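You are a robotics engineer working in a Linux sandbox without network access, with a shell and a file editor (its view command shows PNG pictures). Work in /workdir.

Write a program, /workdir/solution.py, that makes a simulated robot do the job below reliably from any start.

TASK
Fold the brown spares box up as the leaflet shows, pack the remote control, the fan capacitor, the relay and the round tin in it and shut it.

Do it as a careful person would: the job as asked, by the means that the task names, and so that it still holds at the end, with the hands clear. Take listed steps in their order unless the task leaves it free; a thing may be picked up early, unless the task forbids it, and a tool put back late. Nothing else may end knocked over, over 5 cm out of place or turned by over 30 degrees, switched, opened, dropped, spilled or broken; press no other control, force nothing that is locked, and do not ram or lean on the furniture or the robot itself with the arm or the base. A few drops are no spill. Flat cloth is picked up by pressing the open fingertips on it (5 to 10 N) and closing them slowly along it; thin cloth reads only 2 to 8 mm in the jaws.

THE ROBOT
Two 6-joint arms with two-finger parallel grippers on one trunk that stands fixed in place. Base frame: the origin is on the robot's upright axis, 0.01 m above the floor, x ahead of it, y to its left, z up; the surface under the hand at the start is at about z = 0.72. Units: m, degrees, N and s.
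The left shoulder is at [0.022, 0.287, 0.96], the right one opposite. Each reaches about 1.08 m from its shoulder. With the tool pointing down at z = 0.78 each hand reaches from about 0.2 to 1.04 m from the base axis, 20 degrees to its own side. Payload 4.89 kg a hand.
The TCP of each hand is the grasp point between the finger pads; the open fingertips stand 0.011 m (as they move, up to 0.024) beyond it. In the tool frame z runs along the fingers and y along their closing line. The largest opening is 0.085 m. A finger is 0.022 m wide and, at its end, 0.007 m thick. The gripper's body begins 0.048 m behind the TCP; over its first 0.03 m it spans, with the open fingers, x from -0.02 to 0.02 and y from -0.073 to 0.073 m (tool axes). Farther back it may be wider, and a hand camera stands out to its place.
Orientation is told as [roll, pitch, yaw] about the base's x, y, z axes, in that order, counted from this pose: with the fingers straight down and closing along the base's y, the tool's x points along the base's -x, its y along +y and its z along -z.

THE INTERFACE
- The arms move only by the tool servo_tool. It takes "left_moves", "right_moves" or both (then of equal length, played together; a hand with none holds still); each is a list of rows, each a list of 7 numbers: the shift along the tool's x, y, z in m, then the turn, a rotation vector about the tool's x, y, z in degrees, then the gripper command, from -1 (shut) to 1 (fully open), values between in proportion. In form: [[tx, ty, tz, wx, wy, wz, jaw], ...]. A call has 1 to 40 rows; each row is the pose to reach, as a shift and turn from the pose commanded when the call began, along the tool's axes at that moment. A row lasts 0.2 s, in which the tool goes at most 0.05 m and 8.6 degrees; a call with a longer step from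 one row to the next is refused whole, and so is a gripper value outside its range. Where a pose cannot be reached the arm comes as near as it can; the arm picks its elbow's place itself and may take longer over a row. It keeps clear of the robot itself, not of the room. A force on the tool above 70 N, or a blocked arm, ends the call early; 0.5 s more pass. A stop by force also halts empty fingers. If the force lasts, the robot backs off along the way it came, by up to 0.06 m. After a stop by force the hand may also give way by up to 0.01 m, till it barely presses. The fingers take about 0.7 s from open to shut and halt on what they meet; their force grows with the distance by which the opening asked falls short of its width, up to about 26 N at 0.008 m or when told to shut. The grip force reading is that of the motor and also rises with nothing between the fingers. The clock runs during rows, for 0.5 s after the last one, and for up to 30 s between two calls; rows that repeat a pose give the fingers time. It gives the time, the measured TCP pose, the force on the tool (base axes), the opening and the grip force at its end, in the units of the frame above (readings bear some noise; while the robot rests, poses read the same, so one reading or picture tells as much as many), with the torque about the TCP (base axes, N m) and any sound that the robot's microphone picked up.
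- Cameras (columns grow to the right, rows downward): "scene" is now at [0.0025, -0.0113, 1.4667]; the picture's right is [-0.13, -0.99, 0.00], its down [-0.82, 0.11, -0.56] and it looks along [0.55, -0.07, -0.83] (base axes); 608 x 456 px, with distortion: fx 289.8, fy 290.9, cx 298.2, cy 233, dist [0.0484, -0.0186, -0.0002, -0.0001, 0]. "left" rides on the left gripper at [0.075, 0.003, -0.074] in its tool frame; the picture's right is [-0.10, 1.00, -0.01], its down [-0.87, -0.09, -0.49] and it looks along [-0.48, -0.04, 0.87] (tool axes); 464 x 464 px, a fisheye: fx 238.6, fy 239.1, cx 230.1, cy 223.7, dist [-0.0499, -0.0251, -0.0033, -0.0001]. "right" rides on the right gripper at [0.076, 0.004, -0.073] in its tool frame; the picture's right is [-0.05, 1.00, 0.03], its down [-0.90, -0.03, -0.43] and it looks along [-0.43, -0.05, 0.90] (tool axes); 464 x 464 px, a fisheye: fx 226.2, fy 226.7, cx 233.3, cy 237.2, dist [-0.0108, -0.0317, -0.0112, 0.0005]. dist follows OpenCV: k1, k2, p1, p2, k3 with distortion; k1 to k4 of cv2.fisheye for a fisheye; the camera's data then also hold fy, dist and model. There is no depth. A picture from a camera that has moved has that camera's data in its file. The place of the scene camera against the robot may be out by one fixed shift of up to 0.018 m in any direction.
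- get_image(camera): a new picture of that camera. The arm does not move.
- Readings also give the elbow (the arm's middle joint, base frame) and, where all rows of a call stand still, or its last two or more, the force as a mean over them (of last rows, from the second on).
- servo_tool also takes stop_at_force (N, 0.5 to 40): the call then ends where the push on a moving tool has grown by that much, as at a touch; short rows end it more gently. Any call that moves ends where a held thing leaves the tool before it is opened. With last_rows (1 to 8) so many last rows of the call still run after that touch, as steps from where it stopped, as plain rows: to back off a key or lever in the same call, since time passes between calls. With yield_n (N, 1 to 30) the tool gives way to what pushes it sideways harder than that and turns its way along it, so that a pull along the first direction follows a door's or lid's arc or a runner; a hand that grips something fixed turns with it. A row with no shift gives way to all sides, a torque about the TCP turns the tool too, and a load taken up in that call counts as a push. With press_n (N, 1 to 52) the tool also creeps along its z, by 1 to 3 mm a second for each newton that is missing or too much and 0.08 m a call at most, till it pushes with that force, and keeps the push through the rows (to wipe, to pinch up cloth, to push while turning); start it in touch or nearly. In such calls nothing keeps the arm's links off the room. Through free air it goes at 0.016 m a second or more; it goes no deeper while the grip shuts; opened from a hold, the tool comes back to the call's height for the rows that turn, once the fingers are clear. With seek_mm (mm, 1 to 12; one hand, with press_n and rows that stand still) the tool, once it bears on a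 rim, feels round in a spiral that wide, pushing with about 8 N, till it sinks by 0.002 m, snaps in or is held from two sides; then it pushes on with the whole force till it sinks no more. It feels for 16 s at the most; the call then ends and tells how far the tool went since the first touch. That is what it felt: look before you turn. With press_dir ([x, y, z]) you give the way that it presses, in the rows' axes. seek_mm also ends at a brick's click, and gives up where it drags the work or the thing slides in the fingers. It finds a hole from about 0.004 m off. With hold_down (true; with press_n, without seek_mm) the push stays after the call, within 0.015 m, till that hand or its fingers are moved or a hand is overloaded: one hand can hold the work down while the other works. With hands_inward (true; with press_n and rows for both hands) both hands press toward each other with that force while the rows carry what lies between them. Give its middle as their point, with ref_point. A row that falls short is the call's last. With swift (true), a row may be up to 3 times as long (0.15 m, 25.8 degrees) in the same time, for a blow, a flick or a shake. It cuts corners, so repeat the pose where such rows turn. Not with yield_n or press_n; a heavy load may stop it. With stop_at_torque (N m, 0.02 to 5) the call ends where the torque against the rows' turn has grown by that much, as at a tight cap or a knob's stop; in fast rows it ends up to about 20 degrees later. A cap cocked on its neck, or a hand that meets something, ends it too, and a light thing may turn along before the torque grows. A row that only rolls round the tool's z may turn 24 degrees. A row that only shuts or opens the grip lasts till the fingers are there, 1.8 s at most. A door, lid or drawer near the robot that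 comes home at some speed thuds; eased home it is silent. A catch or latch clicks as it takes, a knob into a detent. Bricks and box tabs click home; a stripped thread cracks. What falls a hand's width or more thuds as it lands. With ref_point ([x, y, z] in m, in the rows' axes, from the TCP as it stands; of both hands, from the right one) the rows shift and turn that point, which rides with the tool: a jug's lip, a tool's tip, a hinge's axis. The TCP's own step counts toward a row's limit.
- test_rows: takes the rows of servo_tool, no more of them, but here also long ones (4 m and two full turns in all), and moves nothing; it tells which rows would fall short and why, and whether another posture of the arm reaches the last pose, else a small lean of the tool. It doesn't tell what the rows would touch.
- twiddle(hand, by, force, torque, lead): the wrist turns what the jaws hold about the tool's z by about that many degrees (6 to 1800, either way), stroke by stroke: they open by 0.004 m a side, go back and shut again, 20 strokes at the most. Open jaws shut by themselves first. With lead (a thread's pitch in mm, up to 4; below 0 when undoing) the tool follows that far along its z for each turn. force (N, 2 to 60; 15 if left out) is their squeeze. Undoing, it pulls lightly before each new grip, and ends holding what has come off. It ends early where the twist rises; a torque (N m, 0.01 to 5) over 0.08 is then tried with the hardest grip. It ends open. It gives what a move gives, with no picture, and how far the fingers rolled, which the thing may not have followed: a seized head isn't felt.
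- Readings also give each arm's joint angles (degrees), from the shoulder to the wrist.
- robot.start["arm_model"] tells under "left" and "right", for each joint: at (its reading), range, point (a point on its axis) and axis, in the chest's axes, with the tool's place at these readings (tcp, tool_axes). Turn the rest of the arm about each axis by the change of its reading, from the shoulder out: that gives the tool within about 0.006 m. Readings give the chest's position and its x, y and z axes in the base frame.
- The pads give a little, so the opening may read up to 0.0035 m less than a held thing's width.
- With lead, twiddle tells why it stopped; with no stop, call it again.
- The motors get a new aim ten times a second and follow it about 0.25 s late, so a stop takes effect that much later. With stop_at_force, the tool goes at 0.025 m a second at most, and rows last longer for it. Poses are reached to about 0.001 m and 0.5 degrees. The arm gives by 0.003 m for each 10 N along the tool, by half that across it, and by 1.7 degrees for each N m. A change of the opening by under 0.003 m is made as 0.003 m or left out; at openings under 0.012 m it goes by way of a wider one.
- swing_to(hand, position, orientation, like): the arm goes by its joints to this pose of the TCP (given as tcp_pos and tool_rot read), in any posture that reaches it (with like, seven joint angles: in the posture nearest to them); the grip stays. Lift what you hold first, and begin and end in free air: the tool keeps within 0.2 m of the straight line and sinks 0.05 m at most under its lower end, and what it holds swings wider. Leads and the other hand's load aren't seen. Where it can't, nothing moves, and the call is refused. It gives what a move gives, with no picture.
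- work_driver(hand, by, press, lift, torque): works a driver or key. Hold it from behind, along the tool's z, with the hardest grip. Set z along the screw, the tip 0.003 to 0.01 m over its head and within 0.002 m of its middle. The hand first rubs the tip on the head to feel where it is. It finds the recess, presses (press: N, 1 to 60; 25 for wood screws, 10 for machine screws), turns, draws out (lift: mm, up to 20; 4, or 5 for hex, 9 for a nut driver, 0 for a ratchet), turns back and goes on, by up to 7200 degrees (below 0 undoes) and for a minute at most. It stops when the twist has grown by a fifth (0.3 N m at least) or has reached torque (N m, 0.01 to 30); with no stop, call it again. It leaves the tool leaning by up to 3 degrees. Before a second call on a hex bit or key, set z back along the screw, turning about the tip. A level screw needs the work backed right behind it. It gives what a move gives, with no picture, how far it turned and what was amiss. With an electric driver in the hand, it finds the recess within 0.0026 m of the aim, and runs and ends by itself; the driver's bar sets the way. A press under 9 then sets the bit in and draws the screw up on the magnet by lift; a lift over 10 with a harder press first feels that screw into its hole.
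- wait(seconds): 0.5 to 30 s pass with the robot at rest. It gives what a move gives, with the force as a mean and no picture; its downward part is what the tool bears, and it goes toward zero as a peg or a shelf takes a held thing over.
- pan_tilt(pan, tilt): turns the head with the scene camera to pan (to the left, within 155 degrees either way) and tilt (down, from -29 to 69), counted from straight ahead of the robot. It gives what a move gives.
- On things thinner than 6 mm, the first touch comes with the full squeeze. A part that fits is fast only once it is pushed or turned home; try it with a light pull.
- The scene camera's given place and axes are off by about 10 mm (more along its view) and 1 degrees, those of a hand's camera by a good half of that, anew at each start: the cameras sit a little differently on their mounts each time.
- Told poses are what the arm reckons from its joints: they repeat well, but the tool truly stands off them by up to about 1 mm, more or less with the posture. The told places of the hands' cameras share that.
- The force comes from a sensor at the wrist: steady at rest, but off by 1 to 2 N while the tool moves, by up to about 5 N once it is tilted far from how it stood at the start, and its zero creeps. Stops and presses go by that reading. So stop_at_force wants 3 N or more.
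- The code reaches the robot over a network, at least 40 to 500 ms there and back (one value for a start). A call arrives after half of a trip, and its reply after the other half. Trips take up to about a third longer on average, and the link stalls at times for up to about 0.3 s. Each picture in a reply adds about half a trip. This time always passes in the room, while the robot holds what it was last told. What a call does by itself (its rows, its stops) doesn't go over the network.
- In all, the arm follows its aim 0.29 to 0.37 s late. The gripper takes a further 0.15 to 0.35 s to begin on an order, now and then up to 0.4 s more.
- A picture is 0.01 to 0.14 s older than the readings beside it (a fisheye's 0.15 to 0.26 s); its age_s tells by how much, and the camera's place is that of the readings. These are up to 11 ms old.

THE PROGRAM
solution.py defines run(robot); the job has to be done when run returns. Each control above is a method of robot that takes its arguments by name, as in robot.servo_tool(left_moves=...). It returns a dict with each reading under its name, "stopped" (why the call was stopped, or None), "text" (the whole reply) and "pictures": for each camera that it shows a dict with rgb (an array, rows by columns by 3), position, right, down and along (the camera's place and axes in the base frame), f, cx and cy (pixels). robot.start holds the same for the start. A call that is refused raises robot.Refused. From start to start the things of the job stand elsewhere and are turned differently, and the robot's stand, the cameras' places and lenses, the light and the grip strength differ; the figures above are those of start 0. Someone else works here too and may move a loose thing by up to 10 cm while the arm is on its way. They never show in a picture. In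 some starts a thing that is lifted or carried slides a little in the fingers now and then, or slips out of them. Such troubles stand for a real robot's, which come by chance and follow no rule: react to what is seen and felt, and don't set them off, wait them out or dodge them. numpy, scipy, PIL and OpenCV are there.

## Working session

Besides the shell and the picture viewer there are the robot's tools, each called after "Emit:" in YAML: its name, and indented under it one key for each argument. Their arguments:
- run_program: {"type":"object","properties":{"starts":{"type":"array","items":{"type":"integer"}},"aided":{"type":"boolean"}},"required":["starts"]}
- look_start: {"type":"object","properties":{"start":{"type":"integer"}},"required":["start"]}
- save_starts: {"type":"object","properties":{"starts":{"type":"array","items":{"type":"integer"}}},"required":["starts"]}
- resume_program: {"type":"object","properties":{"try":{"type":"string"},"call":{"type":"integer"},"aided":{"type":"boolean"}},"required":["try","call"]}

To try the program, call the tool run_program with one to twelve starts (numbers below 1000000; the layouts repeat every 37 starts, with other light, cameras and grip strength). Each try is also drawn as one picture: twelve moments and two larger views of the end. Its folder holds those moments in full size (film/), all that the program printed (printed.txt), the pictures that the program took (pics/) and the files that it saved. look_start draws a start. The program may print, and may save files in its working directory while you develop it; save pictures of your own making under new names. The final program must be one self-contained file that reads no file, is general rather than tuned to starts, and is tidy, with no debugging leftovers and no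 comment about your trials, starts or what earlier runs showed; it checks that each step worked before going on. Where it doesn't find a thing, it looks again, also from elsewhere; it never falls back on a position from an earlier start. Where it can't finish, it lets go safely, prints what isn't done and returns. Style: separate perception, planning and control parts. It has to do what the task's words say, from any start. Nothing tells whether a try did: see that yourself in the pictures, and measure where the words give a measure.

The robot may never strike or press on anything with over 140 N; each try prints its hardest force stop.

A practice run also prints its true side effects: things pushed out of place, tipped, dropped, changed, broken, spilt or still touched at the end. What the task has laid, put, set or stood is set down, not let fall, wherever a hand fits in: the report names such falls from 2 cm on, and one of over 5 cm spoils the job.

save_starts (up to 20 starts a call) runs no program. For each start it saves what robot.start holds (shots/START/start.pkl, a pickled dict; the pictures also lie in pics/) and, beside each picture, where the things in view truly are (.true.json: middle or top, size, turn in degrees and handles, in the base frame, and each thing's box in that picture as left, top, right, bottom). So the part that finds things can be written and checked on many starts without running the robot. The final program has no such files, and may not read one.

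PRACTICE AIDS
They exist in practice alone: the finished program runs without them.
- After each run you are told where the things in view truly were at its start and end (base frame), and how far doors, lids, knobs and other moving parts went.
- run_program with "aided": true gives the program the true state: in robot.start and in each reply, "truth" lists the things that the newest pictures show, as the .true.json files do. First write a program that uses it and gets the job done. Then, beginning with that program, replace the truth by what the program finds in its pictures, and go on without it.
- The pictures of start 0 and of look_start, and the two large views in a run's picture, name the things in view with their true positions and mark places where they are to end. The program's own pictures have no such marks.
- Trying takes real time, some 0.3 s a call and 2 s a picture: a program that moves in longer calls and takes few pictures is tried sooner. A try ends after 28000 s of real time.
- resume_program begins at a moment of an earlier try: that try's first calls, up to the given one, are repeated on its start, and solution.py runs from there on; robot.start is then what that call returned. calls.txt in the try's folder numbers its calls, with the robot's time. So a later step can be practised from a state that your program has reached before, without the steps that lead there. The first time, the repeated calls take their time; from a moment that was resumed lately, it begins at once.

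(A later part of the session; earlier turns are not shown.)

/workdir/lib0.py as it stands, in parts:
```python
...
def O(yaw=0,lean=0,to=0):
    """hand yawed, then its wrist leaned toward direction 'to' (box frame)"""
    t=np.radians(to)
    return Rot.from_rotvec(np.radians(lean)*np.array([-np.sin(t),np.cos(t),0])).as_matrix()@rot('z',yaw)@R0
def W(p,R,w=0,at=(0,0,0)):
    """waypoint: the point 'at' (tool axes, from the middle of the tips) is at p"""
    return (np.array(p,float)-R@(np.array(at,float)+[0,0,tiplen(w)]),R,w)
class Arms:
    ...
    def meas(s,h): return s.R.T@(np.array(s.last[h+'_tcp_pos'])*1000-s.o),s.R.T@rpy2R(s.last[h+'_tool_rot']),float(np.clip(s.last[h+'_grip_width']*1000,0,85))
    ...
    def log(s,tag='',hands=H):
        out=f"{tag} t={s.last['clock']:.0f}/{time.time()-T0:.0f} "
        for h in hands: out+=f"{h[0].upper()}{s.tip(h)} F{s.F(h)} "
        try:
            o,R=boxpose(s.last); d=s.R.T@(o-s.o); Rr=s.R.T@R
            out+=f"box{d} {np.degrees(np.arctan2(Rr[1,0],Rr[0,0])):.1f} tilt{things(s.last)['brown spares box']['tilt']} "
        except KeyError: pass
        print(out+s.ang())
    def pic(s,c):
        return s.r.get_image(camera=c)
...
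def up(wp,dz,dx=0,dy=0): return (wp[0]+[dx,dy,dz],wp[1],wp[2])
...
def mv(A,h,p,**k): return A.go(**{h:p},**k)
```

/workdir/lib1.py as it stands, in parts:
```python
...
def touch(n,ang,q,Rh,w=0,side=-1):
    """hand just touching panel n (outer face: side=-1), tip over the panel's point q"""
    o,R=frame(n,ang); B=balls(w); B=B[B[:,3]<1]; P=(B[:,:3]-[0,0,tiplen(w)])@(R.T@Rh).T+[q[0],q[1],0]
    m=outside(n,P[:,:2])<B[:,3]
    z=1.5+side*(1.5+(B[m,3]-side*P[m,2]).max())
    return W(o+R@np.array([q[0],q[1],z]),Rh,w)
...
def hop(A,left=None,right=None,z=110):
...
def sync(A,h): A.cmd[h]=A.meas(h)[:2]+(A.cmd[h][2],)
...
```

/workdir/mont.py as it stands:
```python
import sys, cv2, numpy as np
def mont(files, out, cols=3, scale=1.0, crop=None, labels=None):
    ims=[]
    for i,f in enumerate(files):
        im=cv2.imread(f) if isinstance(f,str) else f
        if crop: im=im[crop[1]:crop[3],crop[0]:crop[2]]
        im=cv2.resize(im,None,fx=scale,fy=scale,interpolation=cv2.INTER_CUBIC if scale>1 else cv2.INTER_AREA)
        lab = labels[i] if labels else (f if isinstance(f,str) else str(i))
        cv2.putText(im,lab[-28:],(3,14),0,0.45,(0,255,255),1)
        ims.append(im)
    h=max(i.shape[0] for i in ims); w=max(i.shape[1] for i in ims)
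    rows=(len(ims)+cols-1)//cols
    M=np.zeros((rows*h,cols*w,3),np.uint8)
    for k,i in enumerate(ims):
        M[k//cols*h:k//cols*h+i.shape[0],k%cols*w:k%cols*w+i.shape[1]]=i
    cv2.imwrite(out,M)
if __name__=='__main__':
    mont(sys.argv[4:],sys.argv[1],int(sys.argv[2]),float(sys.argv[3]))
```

```bash
cd /workdir && ./L; d=$(ls -d runs/* | tail -1); tail -3 $d/calls.txt; python3 mont.py v/m.png 4 1 $d/pics/*.png
```

```text
runs/029_start6
start w20.3 f3.9 t=233/5 L[-0.1 45.   6.9] F[-0.7 -0.5  2.5] R[  0.2 -63.5  20.1] F[ 1.1 -2.1  0.9] box[0. 0. 0.] 0.0 tilt0 LS=87.1 RS=87.1 LFE=89.5 RFE=89.5 FW=89.3 WT=51.7 IW=109.7 LBE=-0.8 RBE=-0.9
sq w9.2 f22.4 t=236/12 L[-0.3 44.5  7. ] F[-1.  -2.1  2.8] R[ -0.5 -67.8  20.2] F[ 1.6  2.1 -0.4] box[-0.3  0.5  0. ] -0.2 tilt0 LS=87.7 RS=87.7 LFE=90.0 RFE=90.0 FW=90.5 WT=58.5 IW=120.9 LBE=-0.8 RBE=-0.9 BW=0.3
  hop gap 14 reach 447 115 q7 -114 -114 gap 24 l: r:FW-1,WT-0,IW-0
dn58 w9.2 f22.2 t=242/25 L[-65.1 -67.   61.9] F[-0.3 -1.1  2.5] R[ -0.6 -68.1  21.2] F[ 0.5  0.3 -0.6] box[-0.3  0.5  1.7] -0.2 tilt0 LS=87.9 RS=87.9 LFE=90.0 RFE=90.0 FW=90.5 WT=59.5 IW=120.0 LBE=-0.8 RBE=-0.9 BW=-0.9
dn55 w9.2 f22.4 t=244/28 L[-65.2 -66.9  60.3] F[-0.7 -1.2  4.6] R[ -0.4 -68.1  20.3] F[ 1.2  0.7 -2.4] box[-0.3  0.5  1. ] -0.2 tilt1 LS=87.9 RS=87.9 LFE=90.0 RFE=90.0 FW=90.5 WT=59.5 IW=119.9 LBE=-0.8 RBE=-0.9 BW=-0.5
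dn52 w9.2 f23.0 t=245/30 L[-64.6 -66.8  59.7] F[-1.4 -2.  10. ] R[ -0.  -68.1  20.2] F[ 3.   1.3 -2.5] box[-0.2  0.3  0.7] -0.2 tilt0 LS=87.9 RS=87.9 LFE=90.0 RFE=90.0 FW=90.5 WT=59.6 IW=119.9 LBE=-0.8 RBE=-0.9 BW=-0.4
dn49 w9.2 f22.8 t=246/32 L[-64.5 -66.8  59.6] F[-2.1 -2.6 16.8] R[ -0.1 -68.1  20. ] F[ 3.2  1.4 -3.4] box[-0.2  0.3  0.7] -0.2 tilt0 LS=88.0 RS=88.0 LFE=90.0 RFE=90.0 FW=90.5 WT=59.7 IW=119.8 LBE=-0.8 RBE=-0.9 BW=-0.3
dn46 w9.2 f22.7 t=248/35 L[-64.3 -66.7  59.6] F[-4.6 -1.3 23.3] R[  0.1 -68.3  19.5] F[ 4.1  1.6 -4.3] box[-0.2  0.3  0. ] -0.2 tilt0 LS=88.0 RS=88.0 LFE=90.0 RFE=90.0 FW=90.5 WT=60.0 IW=119.5 LBE=-0.8 RBE=-0.9 BW=-0.2
dn43 w9.2 f23.0 t=249/37 L[-64.3 -66.6  59.5] F[-3.9 -2.8 30.7] R[  0.  -68.4  19.5] F[ 4.2  2.2 -4.7] box[-0.2  0.3  0. ] -0.2 tilt0 LS=88.0 RS=88.0 LFE=90.0 RFE=90.0 FW=90.5 WT=60.4 IW=119.1 LBE=-0.8 RBE=-0.9
up w9.2 f23.0 t=250/41 L[-64.2 -67.   93.3] F[-0.3 -0.9  0.4] R[ -0.6 -68.1  21.1] F[ 0.8  1.  -0.5] box[-0.3  0.5  1.7] -0.2 tilt0 LS=88.0 RS=88.0 LFE=90.0 RFE=90.0 FW=90.5 WT=60.5 IW=119.0 LBE=-0.8 RBE=-0.9 BW=-0.7
open w30.4 f0.9 t=252/43 L[-64.2 -66.9  93.4] F[-0.  -1.2  0.1] R[ -0.7 -67.9  22.8] F[0.3 1.2 1. ] box[-0.4 -6.4  0. ] 0.0 tilt0 LS=87.6 RS=87.6 LFE=89.4 RFE=89.4 FW=88.1 WT=47.7 IW=102.8 LBE=-0.8 RBE=-0.9
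out w30.1 f0.1 t=253/45 L[-64.3 -67.   93.3] F[-0.2 -1.1  0.3] R[ -0.6 -68.5 111.9] F[ 0.7  0.7 -0.6] box[7.5 0.4 0. ] 3.0 tilt0 LS=81.7 RS=81.1 LFE=83.7 RFE=86.4 FW=54.0 WT=33.8 IW=70.6 LBE=-0.8 RBE=-0.8 BW=-0.3
107 251.9 s servo_tool
108 253.3 s servo_tool
109 253.4 s get_image
```

```bash
cd /workdir && cat lib0.py lib1.py > solution.py; cat >> solution.py <<'E'
def run(robot):
    A=Arms(robot); h='right'; lg=lambda t:A.log(t+' w%.1f f%.1f'%(A.meas(h)[2],A.last[h+'_finger_force'])); lg('start')
    f=lambda w,z=20,y=-73:W((0,y+max(w,9.7)/2,z),O(180),w)
    mv(A,h,[f(w) for w in (20,15)],v=2,hold=1); lg('sq')
    Rh=O(-90,35,180); g=lambda z:up(touch(None,{},(-65,-65),Rh,side=1),z-3)
    mv(A,'left',up(A.cmd['left'],30)); sync(A,'left')
    hop(A,left=g(66),z=90)
    for z in (55,52,49,46,43,40):
        mv(A,'left',g(z),v=1.5,hold=1); lg('dn%d'%z)
    for w in (11,7,0):
        mv(A,h,f(w),v=2,hold=1); lg('sq')
    A.pic(h)
    mv(A,'left',g(90)); lg('up')
    p,R,w=A.cmd[h]
    mv(A,h,(p,R,30),hold=1); lg('open')
    mv(A,h,up(A.cmd[h],90)); lg('out'); A.pic(h)
E
```

```text
(no output)
```

Emit:
resume_program:
  try: "027_start6"
  call: 95
  aided: true

```text
start 6: the program ran to its end; ended at 262 s after 17 calls; force stops 0; side effects: none; picture: runs/030_start6/film.png
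truly, at the start (base frame, m): brown spares box middle [0.706, 0.164, 0.724], turned -34.0 degrees; remote control middle [0.39, -0.173, 0.736], turned -148.0 degrees; brown spares box inside top [0.707, 0.166, 0.726], turned -34.0 degrees; fan capacitor middle [0.477, -0.215, 0.737], turned -2.0 degrees; relay middle [0.457, -0.154, 0.737], turned -102.0 degrees; round tin middle [0.471, -0.098, 0.736], turned -61.0 degrees; brown spares box left back ear middle [0.658, 0.314, 0.724], turned to 0.0 degrees (shut 90.0, open 0.0); brown spares box left side middle [0.603, 0.233, 0.724], turned to -0.0 degrees (shut 90.0, open 0.0); brown spares box left lid wing middle [0.722, 0.388, 0.724], turned to 0.0 degrees (shut 90.0, open 0.0); brown spares box back wall middle [0.761, 0.246, 0.724], turned to -0.0 degrees (shut 90.0, open 0.0); brown spares box left front ear middle [0.549, 0.152, 0.724], turned to -0.0 degrees (shut 90.0, open 0.0); brown spares box lid middle [0.813, 0.323, 0.724], turned to -0.0 degrees (shut 90.0, open 0.0); brown spares box front wall middle [0.651, 0.083, 0.724], turned to -0.0 degrees (shut 90.0, open 0.0); blue picking tray middle [0.433, -0.169, 0.729], turned -174.0 degrees; brown spares box wall top middle [0.634, 0.058, 0.724], turned to -0.0 degrees (shut 90.0, open 0.0); brown spares box lid flap middle [0.862, 0.396, 0.724], turned to 0.0 degrees (shut 90.0, open 0.0)
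truly, at the end (base frame, m): brown spares box middle [0.717, 0.164, 0.724], turned -27.0 degrees; remote control middle [0.39, -0.173, 0.736], turned -148.0 degrees; brown spares box inside top [0.718, 0.166, 0.726], turned -27.0 degrees; fan capacitor middle [0.477, -0.215, 0.737], turned -2.0 degrees; relay middle [0.457, -0.154, 0.737], turned -102.0 degrees; round tin middle [0.471, -0.098, 0.736], turned -61.0 degrees; brown spares box inner wall middle [0.682, 0.096, 0.781], turned to 69.7 degrees (shut 90.0, open 0.0); brown spares box left front ear middle [0.621, 0.134, 0.754], turned to 83.4 degrees (shut 90.0, open 0.0); brown spares box wall top middle [0.67, 0.073, 0.771], turned to 40.5 degrees (shut 90.0, open 0.0); brown spares box left side middle [0.628, 0.21, 0.751], turned to 81.9 degrees (shut 90.0, open 0.0); brown spares box front wall middle [0.677, 0.087, 0.746], turned to 54.0 degrees (shut 90.0, open 0.0); brown spares box right front ear middle [0.748, 0.069, 0.755], turned to 86.3 degrees (shut 90.0, open 0.0); brown spares box right side middle [0.806, 0.118, 0.75], turned to 80.9 degrees (shut 90.0, open 0.0); brown spares box left back ear middle [0.672, 0.297, 0.75], turned to -0.8 degrees (shut 90.0, open 0.0); brown spares box back wall middle [0.762, 0.252, 0.724], turned to 0.5 degrees (shut 90.0, open 0.0); brown spares box right back ear middle [0.852, 0.204, 0.75], turned to -0.8 degrees (shut 90.0, open 0.0)
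truly, parts that move: brown spares box left back ear turns from 90 (shut) to 0 (open) degrees: 0 at the start, -0.8 to 0 on the way, -0.8 at the end; brown spares box left side turns from 90 (shut) to 0 (open) degrees: -0 at the start, -0 to 88.4 on the way, 81.9 at the end; brown spares box left lid wing turns from 90 (shut) to 0 (open) degrees: 0 at the start, 0 to 0 on the way, 0 at the end; brown spares box back wall turns from 90 (shut) to 0 (open) degrees: -0 at the start, -0.1 to 0.5 on the way, 0.5 at the end; brown spares box left front ear turns from 90 (shut) to 0 (open) degrees: -0 at the start, -0 to 89.7 on the way, 83.4 at the end; brown spares box lid turns from 90 (shut) to 0 (open) degrees: -0 at the start, -0 to -0 on the way, -0 at the end; brown spares box front wall turns from 90 (shut) to 0 (open) degrees: -0 at the start, -0 to 90.1 on the way, 54 at the end; brown spares box wall top turns from 90 (shut) to 0 (open) degrees: -0 at the start, -0 to 74.7 on the way, 40.5 at the end
```

```bash
cd /workdir && ./L; d=$(ls -d runs/* | tail -1); tail -3 $d/calls.txt; python3 mont.py v/m.png 4 1 $d/pics/*.png
```

```text
runs/030_start6
start w20.3 f3.9 t=233/4 L[-0.1 45.   6.9] F[-0.7 -0.5  2.5] R[  0.2 -63.5  20.1] F[ 1.1 -2.1  0.9] box[0. 0. 0.] 0.0 tilt0 LS=87.1 RS=87.1 LFE=89.5 RFE=89.5 FW=89.3 WT=51.7 IW=109.7 LBE=-0.8 RBE=-0.9
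sq w15.1 f2.2 t=236/12 L[-0.3 44.5  6.9] F[-1.3 -2.1  2.4] R[ -0.4 -65.4  20.6] F[ 1.7  1.3 -0.6] box[-0.3  0.5  0. ] -0.2 tilt0 LS=87.5 RS=87.5 LFE=89.7 RFE=89.7 FW=90.1 WT=49.6 IW=119.3 LBE=-0.8 RBE=-0.9
  hop gap 14 reach 446 113 q7 -114 -114 gap 24 l: r:FW0,WT0,IW-1
dn55 w15.1 f3.0 t=244/26 L[-64.4 -65.   60.6] F[-1.2 -2.   6.1] R[ -0.7 -65.5  20.6] F[1.5 0.6 0. ] box[-1.4  0.2  0. ] 0.0 tilt0 LS=87.5 RS=87.5 LFE=89.7 RFE=89.7 FW=90.1 WT=49.0 IW=119.7 LBE=-0.8 RBE=-0.9
dn52 w15.1 f3.0 t=245/29 L[-64.3 -65.   60.3] F[-2.  -2.1 11.3] R[ -0.7 -65.5  20.6] F[ 1.6  0.6 -0.4] box[-1.4  0.2  0. ] 0.0 tilt0 LS=87.5 RS=87.5 LFE=89.7 RFE=89.7 FW=90.1 WT=49.1 IW=119.7 LBE=-0.8 RBE=-0.9
dn49 w15.1 f2.3 t=246/31 L[-64.7 -64.9  60.2] F[-2.7 -2.  18.7] R[ -0.8 -65.6  20.6] F[ 1.9  0.4 -0.3] box[-1.3  0.1  0. ] -0.1 tilt0 LS=87.6 RS=87.6 LFE=89.7 RFE=89.7 FW=90.1 WT=51.3 IW=118.0 LBE=-0.8 RBE=-0.9
dn46 w14.8 f1.8 t=248/33 L[-64.8 -64.3  59.4] F[-3.2 -1.6 24.5] R[ -0.8 -65.6  20.6] F[ 1.9  0.2 -0.2] box[-1.3  0.1  0. ] -0.1 tilt0 LS=87.9 RS=87.9 LFE=89.6 RFE=89.6 FW=90.0 WT=59.9 IW=110.2 LBE=-0.8 RBE=-0.9
   !! ['stopped in row 3 (right hand): the held thing left the tool; the commanded pose is now the measured one']
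dn43 w15.1 f2.8 t=250/36 L[-64.7 -64.2  59.2] F[-1.1 -1.   4. ] R[ -0.8 -65.6  20.8] F[ 0.4 -0.7  0.9] box[-1.1  0.5  0. ] 0.2 tilt0 LS=88.1 RS=88.1 LFE=89.5 RFE=89.5 FW=89.2 WT=69.8 IW=100.5 LBE=-0.8 RBE=-0.9
dn40 w14.8 f1.7 t=253/42 L[-64.4 -63.8  58.2] F[-6.1 -1.4 37.3] R[ -1.  -65.8  20.8] F[ 2.2  0.9 -1. ] box[-1.1  0.5  0. ] 0.2 tilt0 LS=88.3 RS=88.3 LFE=89.5 RFE=89.5 FW=89.1 WT=74.7 IW=96.2 LBE=-0.8 RBE=-0.9
sq w14.8 f16.7 t=254/44 L[-64.4 -63.9  58.2] F[-5.5 -1.7 37.5] R[ -1.  -65.9  20.8] F[0.4 5.5 1. ] box[-1.1  0.5  0. ] 0.2 tilt0 LS=88.3 RS=88.3 LFE=89.5 RFE=89.5 FW=89.1 WT=74.7 IW=96.3 LBE=-0.8 RBE=-0.9
sq w12.1 f22.3 t=256/48 L[-64.2 -63.8  58.6] F[-5.7 -1.1 38.2] R[ -0.8 -67.4  20.8] F[1.1 6.4 1. ] box[-0.7  0.3  0. ] -0.0 tilt0 LS=88.3 RS=88.3 LFE=89.7 RFE=89.7 FW=89.6 WT=70.1 IW=105.4 LBE=-0.8 RBE=-0.9
sq w9.2 f37.8 t=258/50 L[-64.2 -63.3  58.5] F[-5.2  0.5 37.5] R[ -0.7 -68.3  20.8] F[ 0.4 -0.2  3. ] box[-0.9  0.6  0. ] 0.2 tilt0 LS=88.4 RS=88.4 LFE=89.6 RFE=89.6 FW=90.0 WT=71.1 IW=109.1 LBE=-0.8 RBE=-0.9
up w9.2 f37.8 t=259/53 L[-65.  -65.1  91.3] F[-0.1 -1.6  0.6] R[ -0.3 -67.9  20.8] F[ 0.1 -1.6  4.2] box[-0.6  0.8  0. ] 0.0 tilt0 LS=88.4 RS=88.4 LFE=89.6 RFE=89.6 FW=90.0 WT=70.9 IW=109.2 LBE=-0.8 RBE=-0.9
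open w30.4 f0.9 t=261/56 L[-64.4 -64.7  92.5] F[-0.1 -1.1  0.4] R[ -0.4 -67.7  22.1] F[0.5 0.3 0.9] box[-0.4 -6.4  0. ] 0.0 tilt0 LS=87.9 RS=87.9 LFE=89.4 RFE=89.4 FW=87.9 WT=56.3 IW=95.6 LBE=-0.8 RBE=-0.9
out w30.1 f0.1 t=262/59 L[-64.5 -64.7  92.4] F[-0.3 -1.4  0.5] R[  0.7 -68.2 110.5] F[ 0.5  0.2 -0.5] box[2.8 1.2 0. ] 7.4 tilt0 LS=82.1 RS=81.1 LFE=83.4 RFE=86.3 FW=54.0 WT=40.5 IW=69.8 LBE=-0.8 RBE=-0.8 BW=0.5
110 260.7 s servo_tool
111 262.1 s servo_tool
112 262.2 s get_image
```

```bash
cd /workdir && tail -8 runs/030_start6/calls.txt; cat lib0.py lib1.py > solution.py; cat >> solution.py <<'E'
def run(robot):
    A=Arms(robot); h='right'; lg=lambda t:A.log(t+' w%.1f f%.1f'%(A.meas(h)[2],A.last[h+'_finger_force'])); lg('start')
    f=lambda w,z=20,y=-73:W((0,y+max(w,9.7)/2,z),O(180),w)
    mv(A,h,[f(w) for w in (20,15,10,0)],v=2,hold=1); lg('sq')
    Rh=O(-90,35,180); g=lambda z:up(touch(None,{},(-65,-65),Rh,side=1),z-3)
    mv(A,'left',up(A.cmd['left'],30)); sync(A,'left')
    hop(A,left=g(66),z=90)
    mv(A,'left',g(39),v=2,hold=1); lg('dn')
    for w in (10,13,16):
        mv(A,h,W((0,-68.2,20),O(180),w),v=2,hold=1); lg('loosen')
    A.pic(h)
    mv(A,'left',g(90)); lg('up')
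    p,R,w=A.cmd[h]
    mv(A,h,(p,R,30),hold=1); lg('open')
    mv(A,h,up(A.cmd[h],90)); lg('out'); A.pic(h)
E
```

```text
105 253.9 s servo_tool
106 256.2 s servo_tool
107 257.5 s servo_tool
108 257.6 s get_image
109 258.8 s servo_tool
110 260.7 s servo_tool
111 262.1 s servo_tool
112 262.2 s get_image
```

Emit:
resume_program:
  try: "027_start6"
  call: 95
  aided: true

```text
start 6: the program ran to its end; ended at 256 s after 12 calls; force stops 0; side effects: none; picture: runs/031_start6/film.png
truly, at the start (base frame, m): brown spares box middle [0.706, 0.164, 0.724], turned -34.0 degrees; remote control middle [0.39, -0.173, 0.736], turned -148.0 degrees; brown spares box inside top [0.707, 0.166, 0.726], turned -34.0 degrees; fan capacitor middle [0.477, -0.215, 0.737], turned -2.0 degrees; relay middle [0.457, -0.154, 0.737], turned -102.0 degrees; round tin middle [0.471, -0.098, 0.736], turned -61.0 degrees; brown spares box left back ear middle [0.658, 0.314, 0.724], turned to 0.0 degrees (shut 90.0, open 0.0); brown spares box left side middle [0.603, 0.233, 0.724], turned to -0.0 degrees (shut 90.0, open 0.0); brown spares box left lid wing middle [0.722, 0.388, 0.724], turned to 0.0 degrees (shut 90.0, open 0.0); brown spares box back wall middle [0.761, 0.246, 0.724], turned to -0.0 degrees (shut 90.0, open 0.0); brown spares box left front ear middle [0.549, 0.152, 0.724], turned to -0.0 degrees (shut 90.0, open 0.0); brown spares box lid middle [0.813, 0.323, 0.724], turned to -0.0 degrees (shut 90.0, open 0.0); brown spares box front wall middle [0.651, 0.083, 0.724], turned to -0.0 degrees (shut 90.0, open 0.0); blue picking tray middle [0.433, -0.169, 0.729], turned -174.0 degrees; brown spares box wall top middle [0.634, 0.058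, 0.724], turned to -0.0 degrees (shut 90.0, open 0.0); brown spares box lid flap middle [0.862, 0.396, 0.724], turned to 0.0 degrees (shut 90.0, open 0.0)
truly, at the end (base frame, m): brown spares box middle [0.715, 0.162, 0.724], turned -30.0 degrees; remote control middle [0.39, -0.173, 0.736], turned -148.0 degrees; brown spares box inside top [0.716, 0.163, 0.726], turned -30.0 degrees; fan capacitor middle [0.477, -0.215, 0.737], turned -2.0 degrees; relay middle [0.457, -0.154, 0.737], turned -102.0 degrees; round tin middle [0.471, -0.098, 0.736], turned -61.0 degrees; brown spares box inner wall middle [0.677, 0.094, 0.781], turned to 70.8 degrees (shut 90.0, open 0.0); brown spares box left front ear middle [0.618, 0.135, 0.755], turned to 83.4 degrees (shut 90.0, open 0.0); brown spares box wall top middle [0.665, 0.072, 0.771], turned to 38.7 degrees (shut 90.0, open 0.0); brown spares box left side middle [0.628, 0.211, 0.75], turned to 81.4 degrees (shut 90.0, open 0.0); brown spares box front wall middle [0.672, 0.086, 0.746], turned to 54.0 degrees (shut 90.0, open 0.0); brown spares box right front ear middle [0.743, 0.065, 0.755], turned to 86.4 degrees (shut 90.0, open 0.0); brown spares box right side middle [0.803, 0.112, 0.75], turned to 80.8 degrees (shut 90.0, open 0.0); brown spares box left back ear middle [0.676, 0.296, 0.75], turned to -0.8 degrees (shut 90.0, open 0.0); brown spares box back wall middle [0.764, 0.247, 0.724], turned to 0.3 degrees (shut 90.0, open 0.0); brown spares box right back ear middle [0.852, 0.196, 0.75], turned to -0.8 degrees (shut 90.0, open 0.0)
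truly, parts that move: brown spares box left back ear turns from 90 (shut) to 0 (open) degrees: 0 at the start, -0.8 to 0 on the way, -0.8 at the end; brown spares box left side turns from 90 (shut) to 0 (open) degrees: -0 at the start, -0 to 88.3 on the way, 81.4 at the end; brown spares box left lid wing turns from 90 (shut) to 0 (open) degrees: 0 at the start, 0 to 0 on the way, 0 at the end; brown spares box back wall turns from 90 (shut) to 0 (open) degrees: -0 at the start, -0.8 to 0.4 on the way, 0.3 at the end; brown spares box left front ear turns from 90 (shut) to 0 (open) degrees: -0 at the start, -0 to 90 on the way, 83.4 at the end; brown spares box lid turns from 90 (shut) to 0 (open) degrees: -0 at the start, -0 to -0 on the way, -0 at the end; brown spares box front wall turns from 90 (shut) to 0 (open) degrees: -0 at the start, -0 to 90.5 on the way, 54 at the end; brown spares box wall top turns from 90 (shut) to 0 (open) degrees: -0 at the start, -0 to 70.2 on the way, 38.7 at the end
```

```bash
cd /workdir && ./L; d=$(ls -d runs/* | tail -1); tail -3 $d/calls.txt; python3 mont.py v/m.png 4 1 $d/pics/*.png
```

```text
runs/031_start6
start w20.3 f3.9 t=233/4 L[-0.1 45.   6.9] F[-0.7 -0.5  2.5] R[  0.2 -63.5  20.1] F[ 1.1 -2.1  0.9] box[0. 0. 0.] 0.0 tilt0 LS=87.1 RS=87.1 LFE=89.5 RFE=89.5 FW=89.3 WT=51.7 IW=109.7 LBE=-0.8 RBE=-0.9
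sq w9.2 f32.8 t=236/13 L[-0.3 44.4  6.9] F[-0.9 -2.2  2.6] R[ -0.3 -68.6  19.8] F[ 1.7  1.6 -0.4] box[-0.2  0.3  0. ] -0.2 tilt0 LS=87.7 RS=87.7 LFE=90.0 RFE=90.0 FW=90.5 WT=58.2 IW=121.2 LBE=-0.8 RBE=-0.9
  hop gap 15 reach 446 115 q7 -114 -114 gap 24 l: r:FW0,WT-2,IW0
dn w9.2 f33.6 t=245/29 L[-63.9 -64.2  59.5] F[-4.6 -3.8 40.1] R[  0.1 -68.3  19.5] F[3.  2.6 0.1] box[-0.2  0.3  0. ] -0.2 tilt0 LS=87.9 RS=87.9 LFE=90.0 RFE=90.0 FW=90.5 WT=59.9 IW=119.6 LBE=-0.8 RBE=-0.9
loosen w10.8 f1.4 t=246/32 L[-63.9 -64.2  58.4] F[-4.3 -3.1 38.2] R[ -0.8 -67.7  21.5] F[-0.3  1.9 -0.2] box[-0.1  0.2  0. ] -0.2 tilt0 LS=88.3 RS=88.3 LFE=89.6 RFE=89.6 FW=89.8 WT=69.8 IW=107.8 LBE=-0.8 RBE=-0.9
loosen w13.7 f0.2 t=248/36 L[-63.8 -64.1  58.4] F[-4.1 -3.4 38. ] R[ -0.6 -68.1  20.7] F[ 0.7 -0.5 -0.6] box[-0.1  0.2  0. ] -0.2 tilt0 LS=88.3 RS=88.3 LFE=89.6 RFE=89.6 FW=89.8 WT=70.2 IW=107.5 LBE=-0.8 RBE=-0.9
loosen w16.4 f0.0 t=250/38 L[-63.8 -64.1  58.4] F[-3.7 -3.2 37.9] R[ -0.1 -68.   20.2] F[ 0.8 -0.3 -0.5] box[-0.1  0.2  0. ] -0.2 tilt0 LS=88.3 RS=88.3 LFE=89.6 RFE=89.6 FW=89.8 WT=70.2 IW=107.4 LBE=-0.8 RBE=-0.9
up w15.7 f1.6 t=252/43 L[-64.4 -65.   94. ] F[-0.9 -1.3  0.4] R[  0.3 -67.6  20.1] F[ 0.6  0.  -0.3] box[-0.8 -2.3  0. ] -0.2 tilt0 LS=87.8 RS=87.8 LFE=89.6 RFE=89.6 FW=89.4 WT=61.4 IW=107.9 LBE=-0.8 RBE=-0.9
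open w30.8 f0.6 t=254/46 L[-64.4 -65.1  94. ] F[-0.4 -1.3  0.6] R[  0.2 -67.3  21.4] F[0.6 0.8 1. ] box[-0.7 -6.1  0. ] -0.2 tilt0 LS=87.6 RS=87.6 LFE=89.4 RFE=89.4 FW=88.0 WT=54.0 IW=97.6 LBE=-0.8 RBE=-0.9
out w30.4 f0.1 t=255/48 L[-64.4 -65.1  93.8] F[-0.1 -1.6  0.8] R[ -0.1 -68.1 110.7] F[ 0.7  0.5 -0.2] box[ 3.1 -2.   0. ] 5.2 tilt0 LS=82.3 RS=81.7 LFE=84.1 RFE=86.5 FW=54.6 WT=38.7 IW=71.2 LBE=-0.8 RBE=-0.8 BW=0.4
105 254.0 s servo_tool
106 255.4 s servo_tool
107 255.4 s get_image
```

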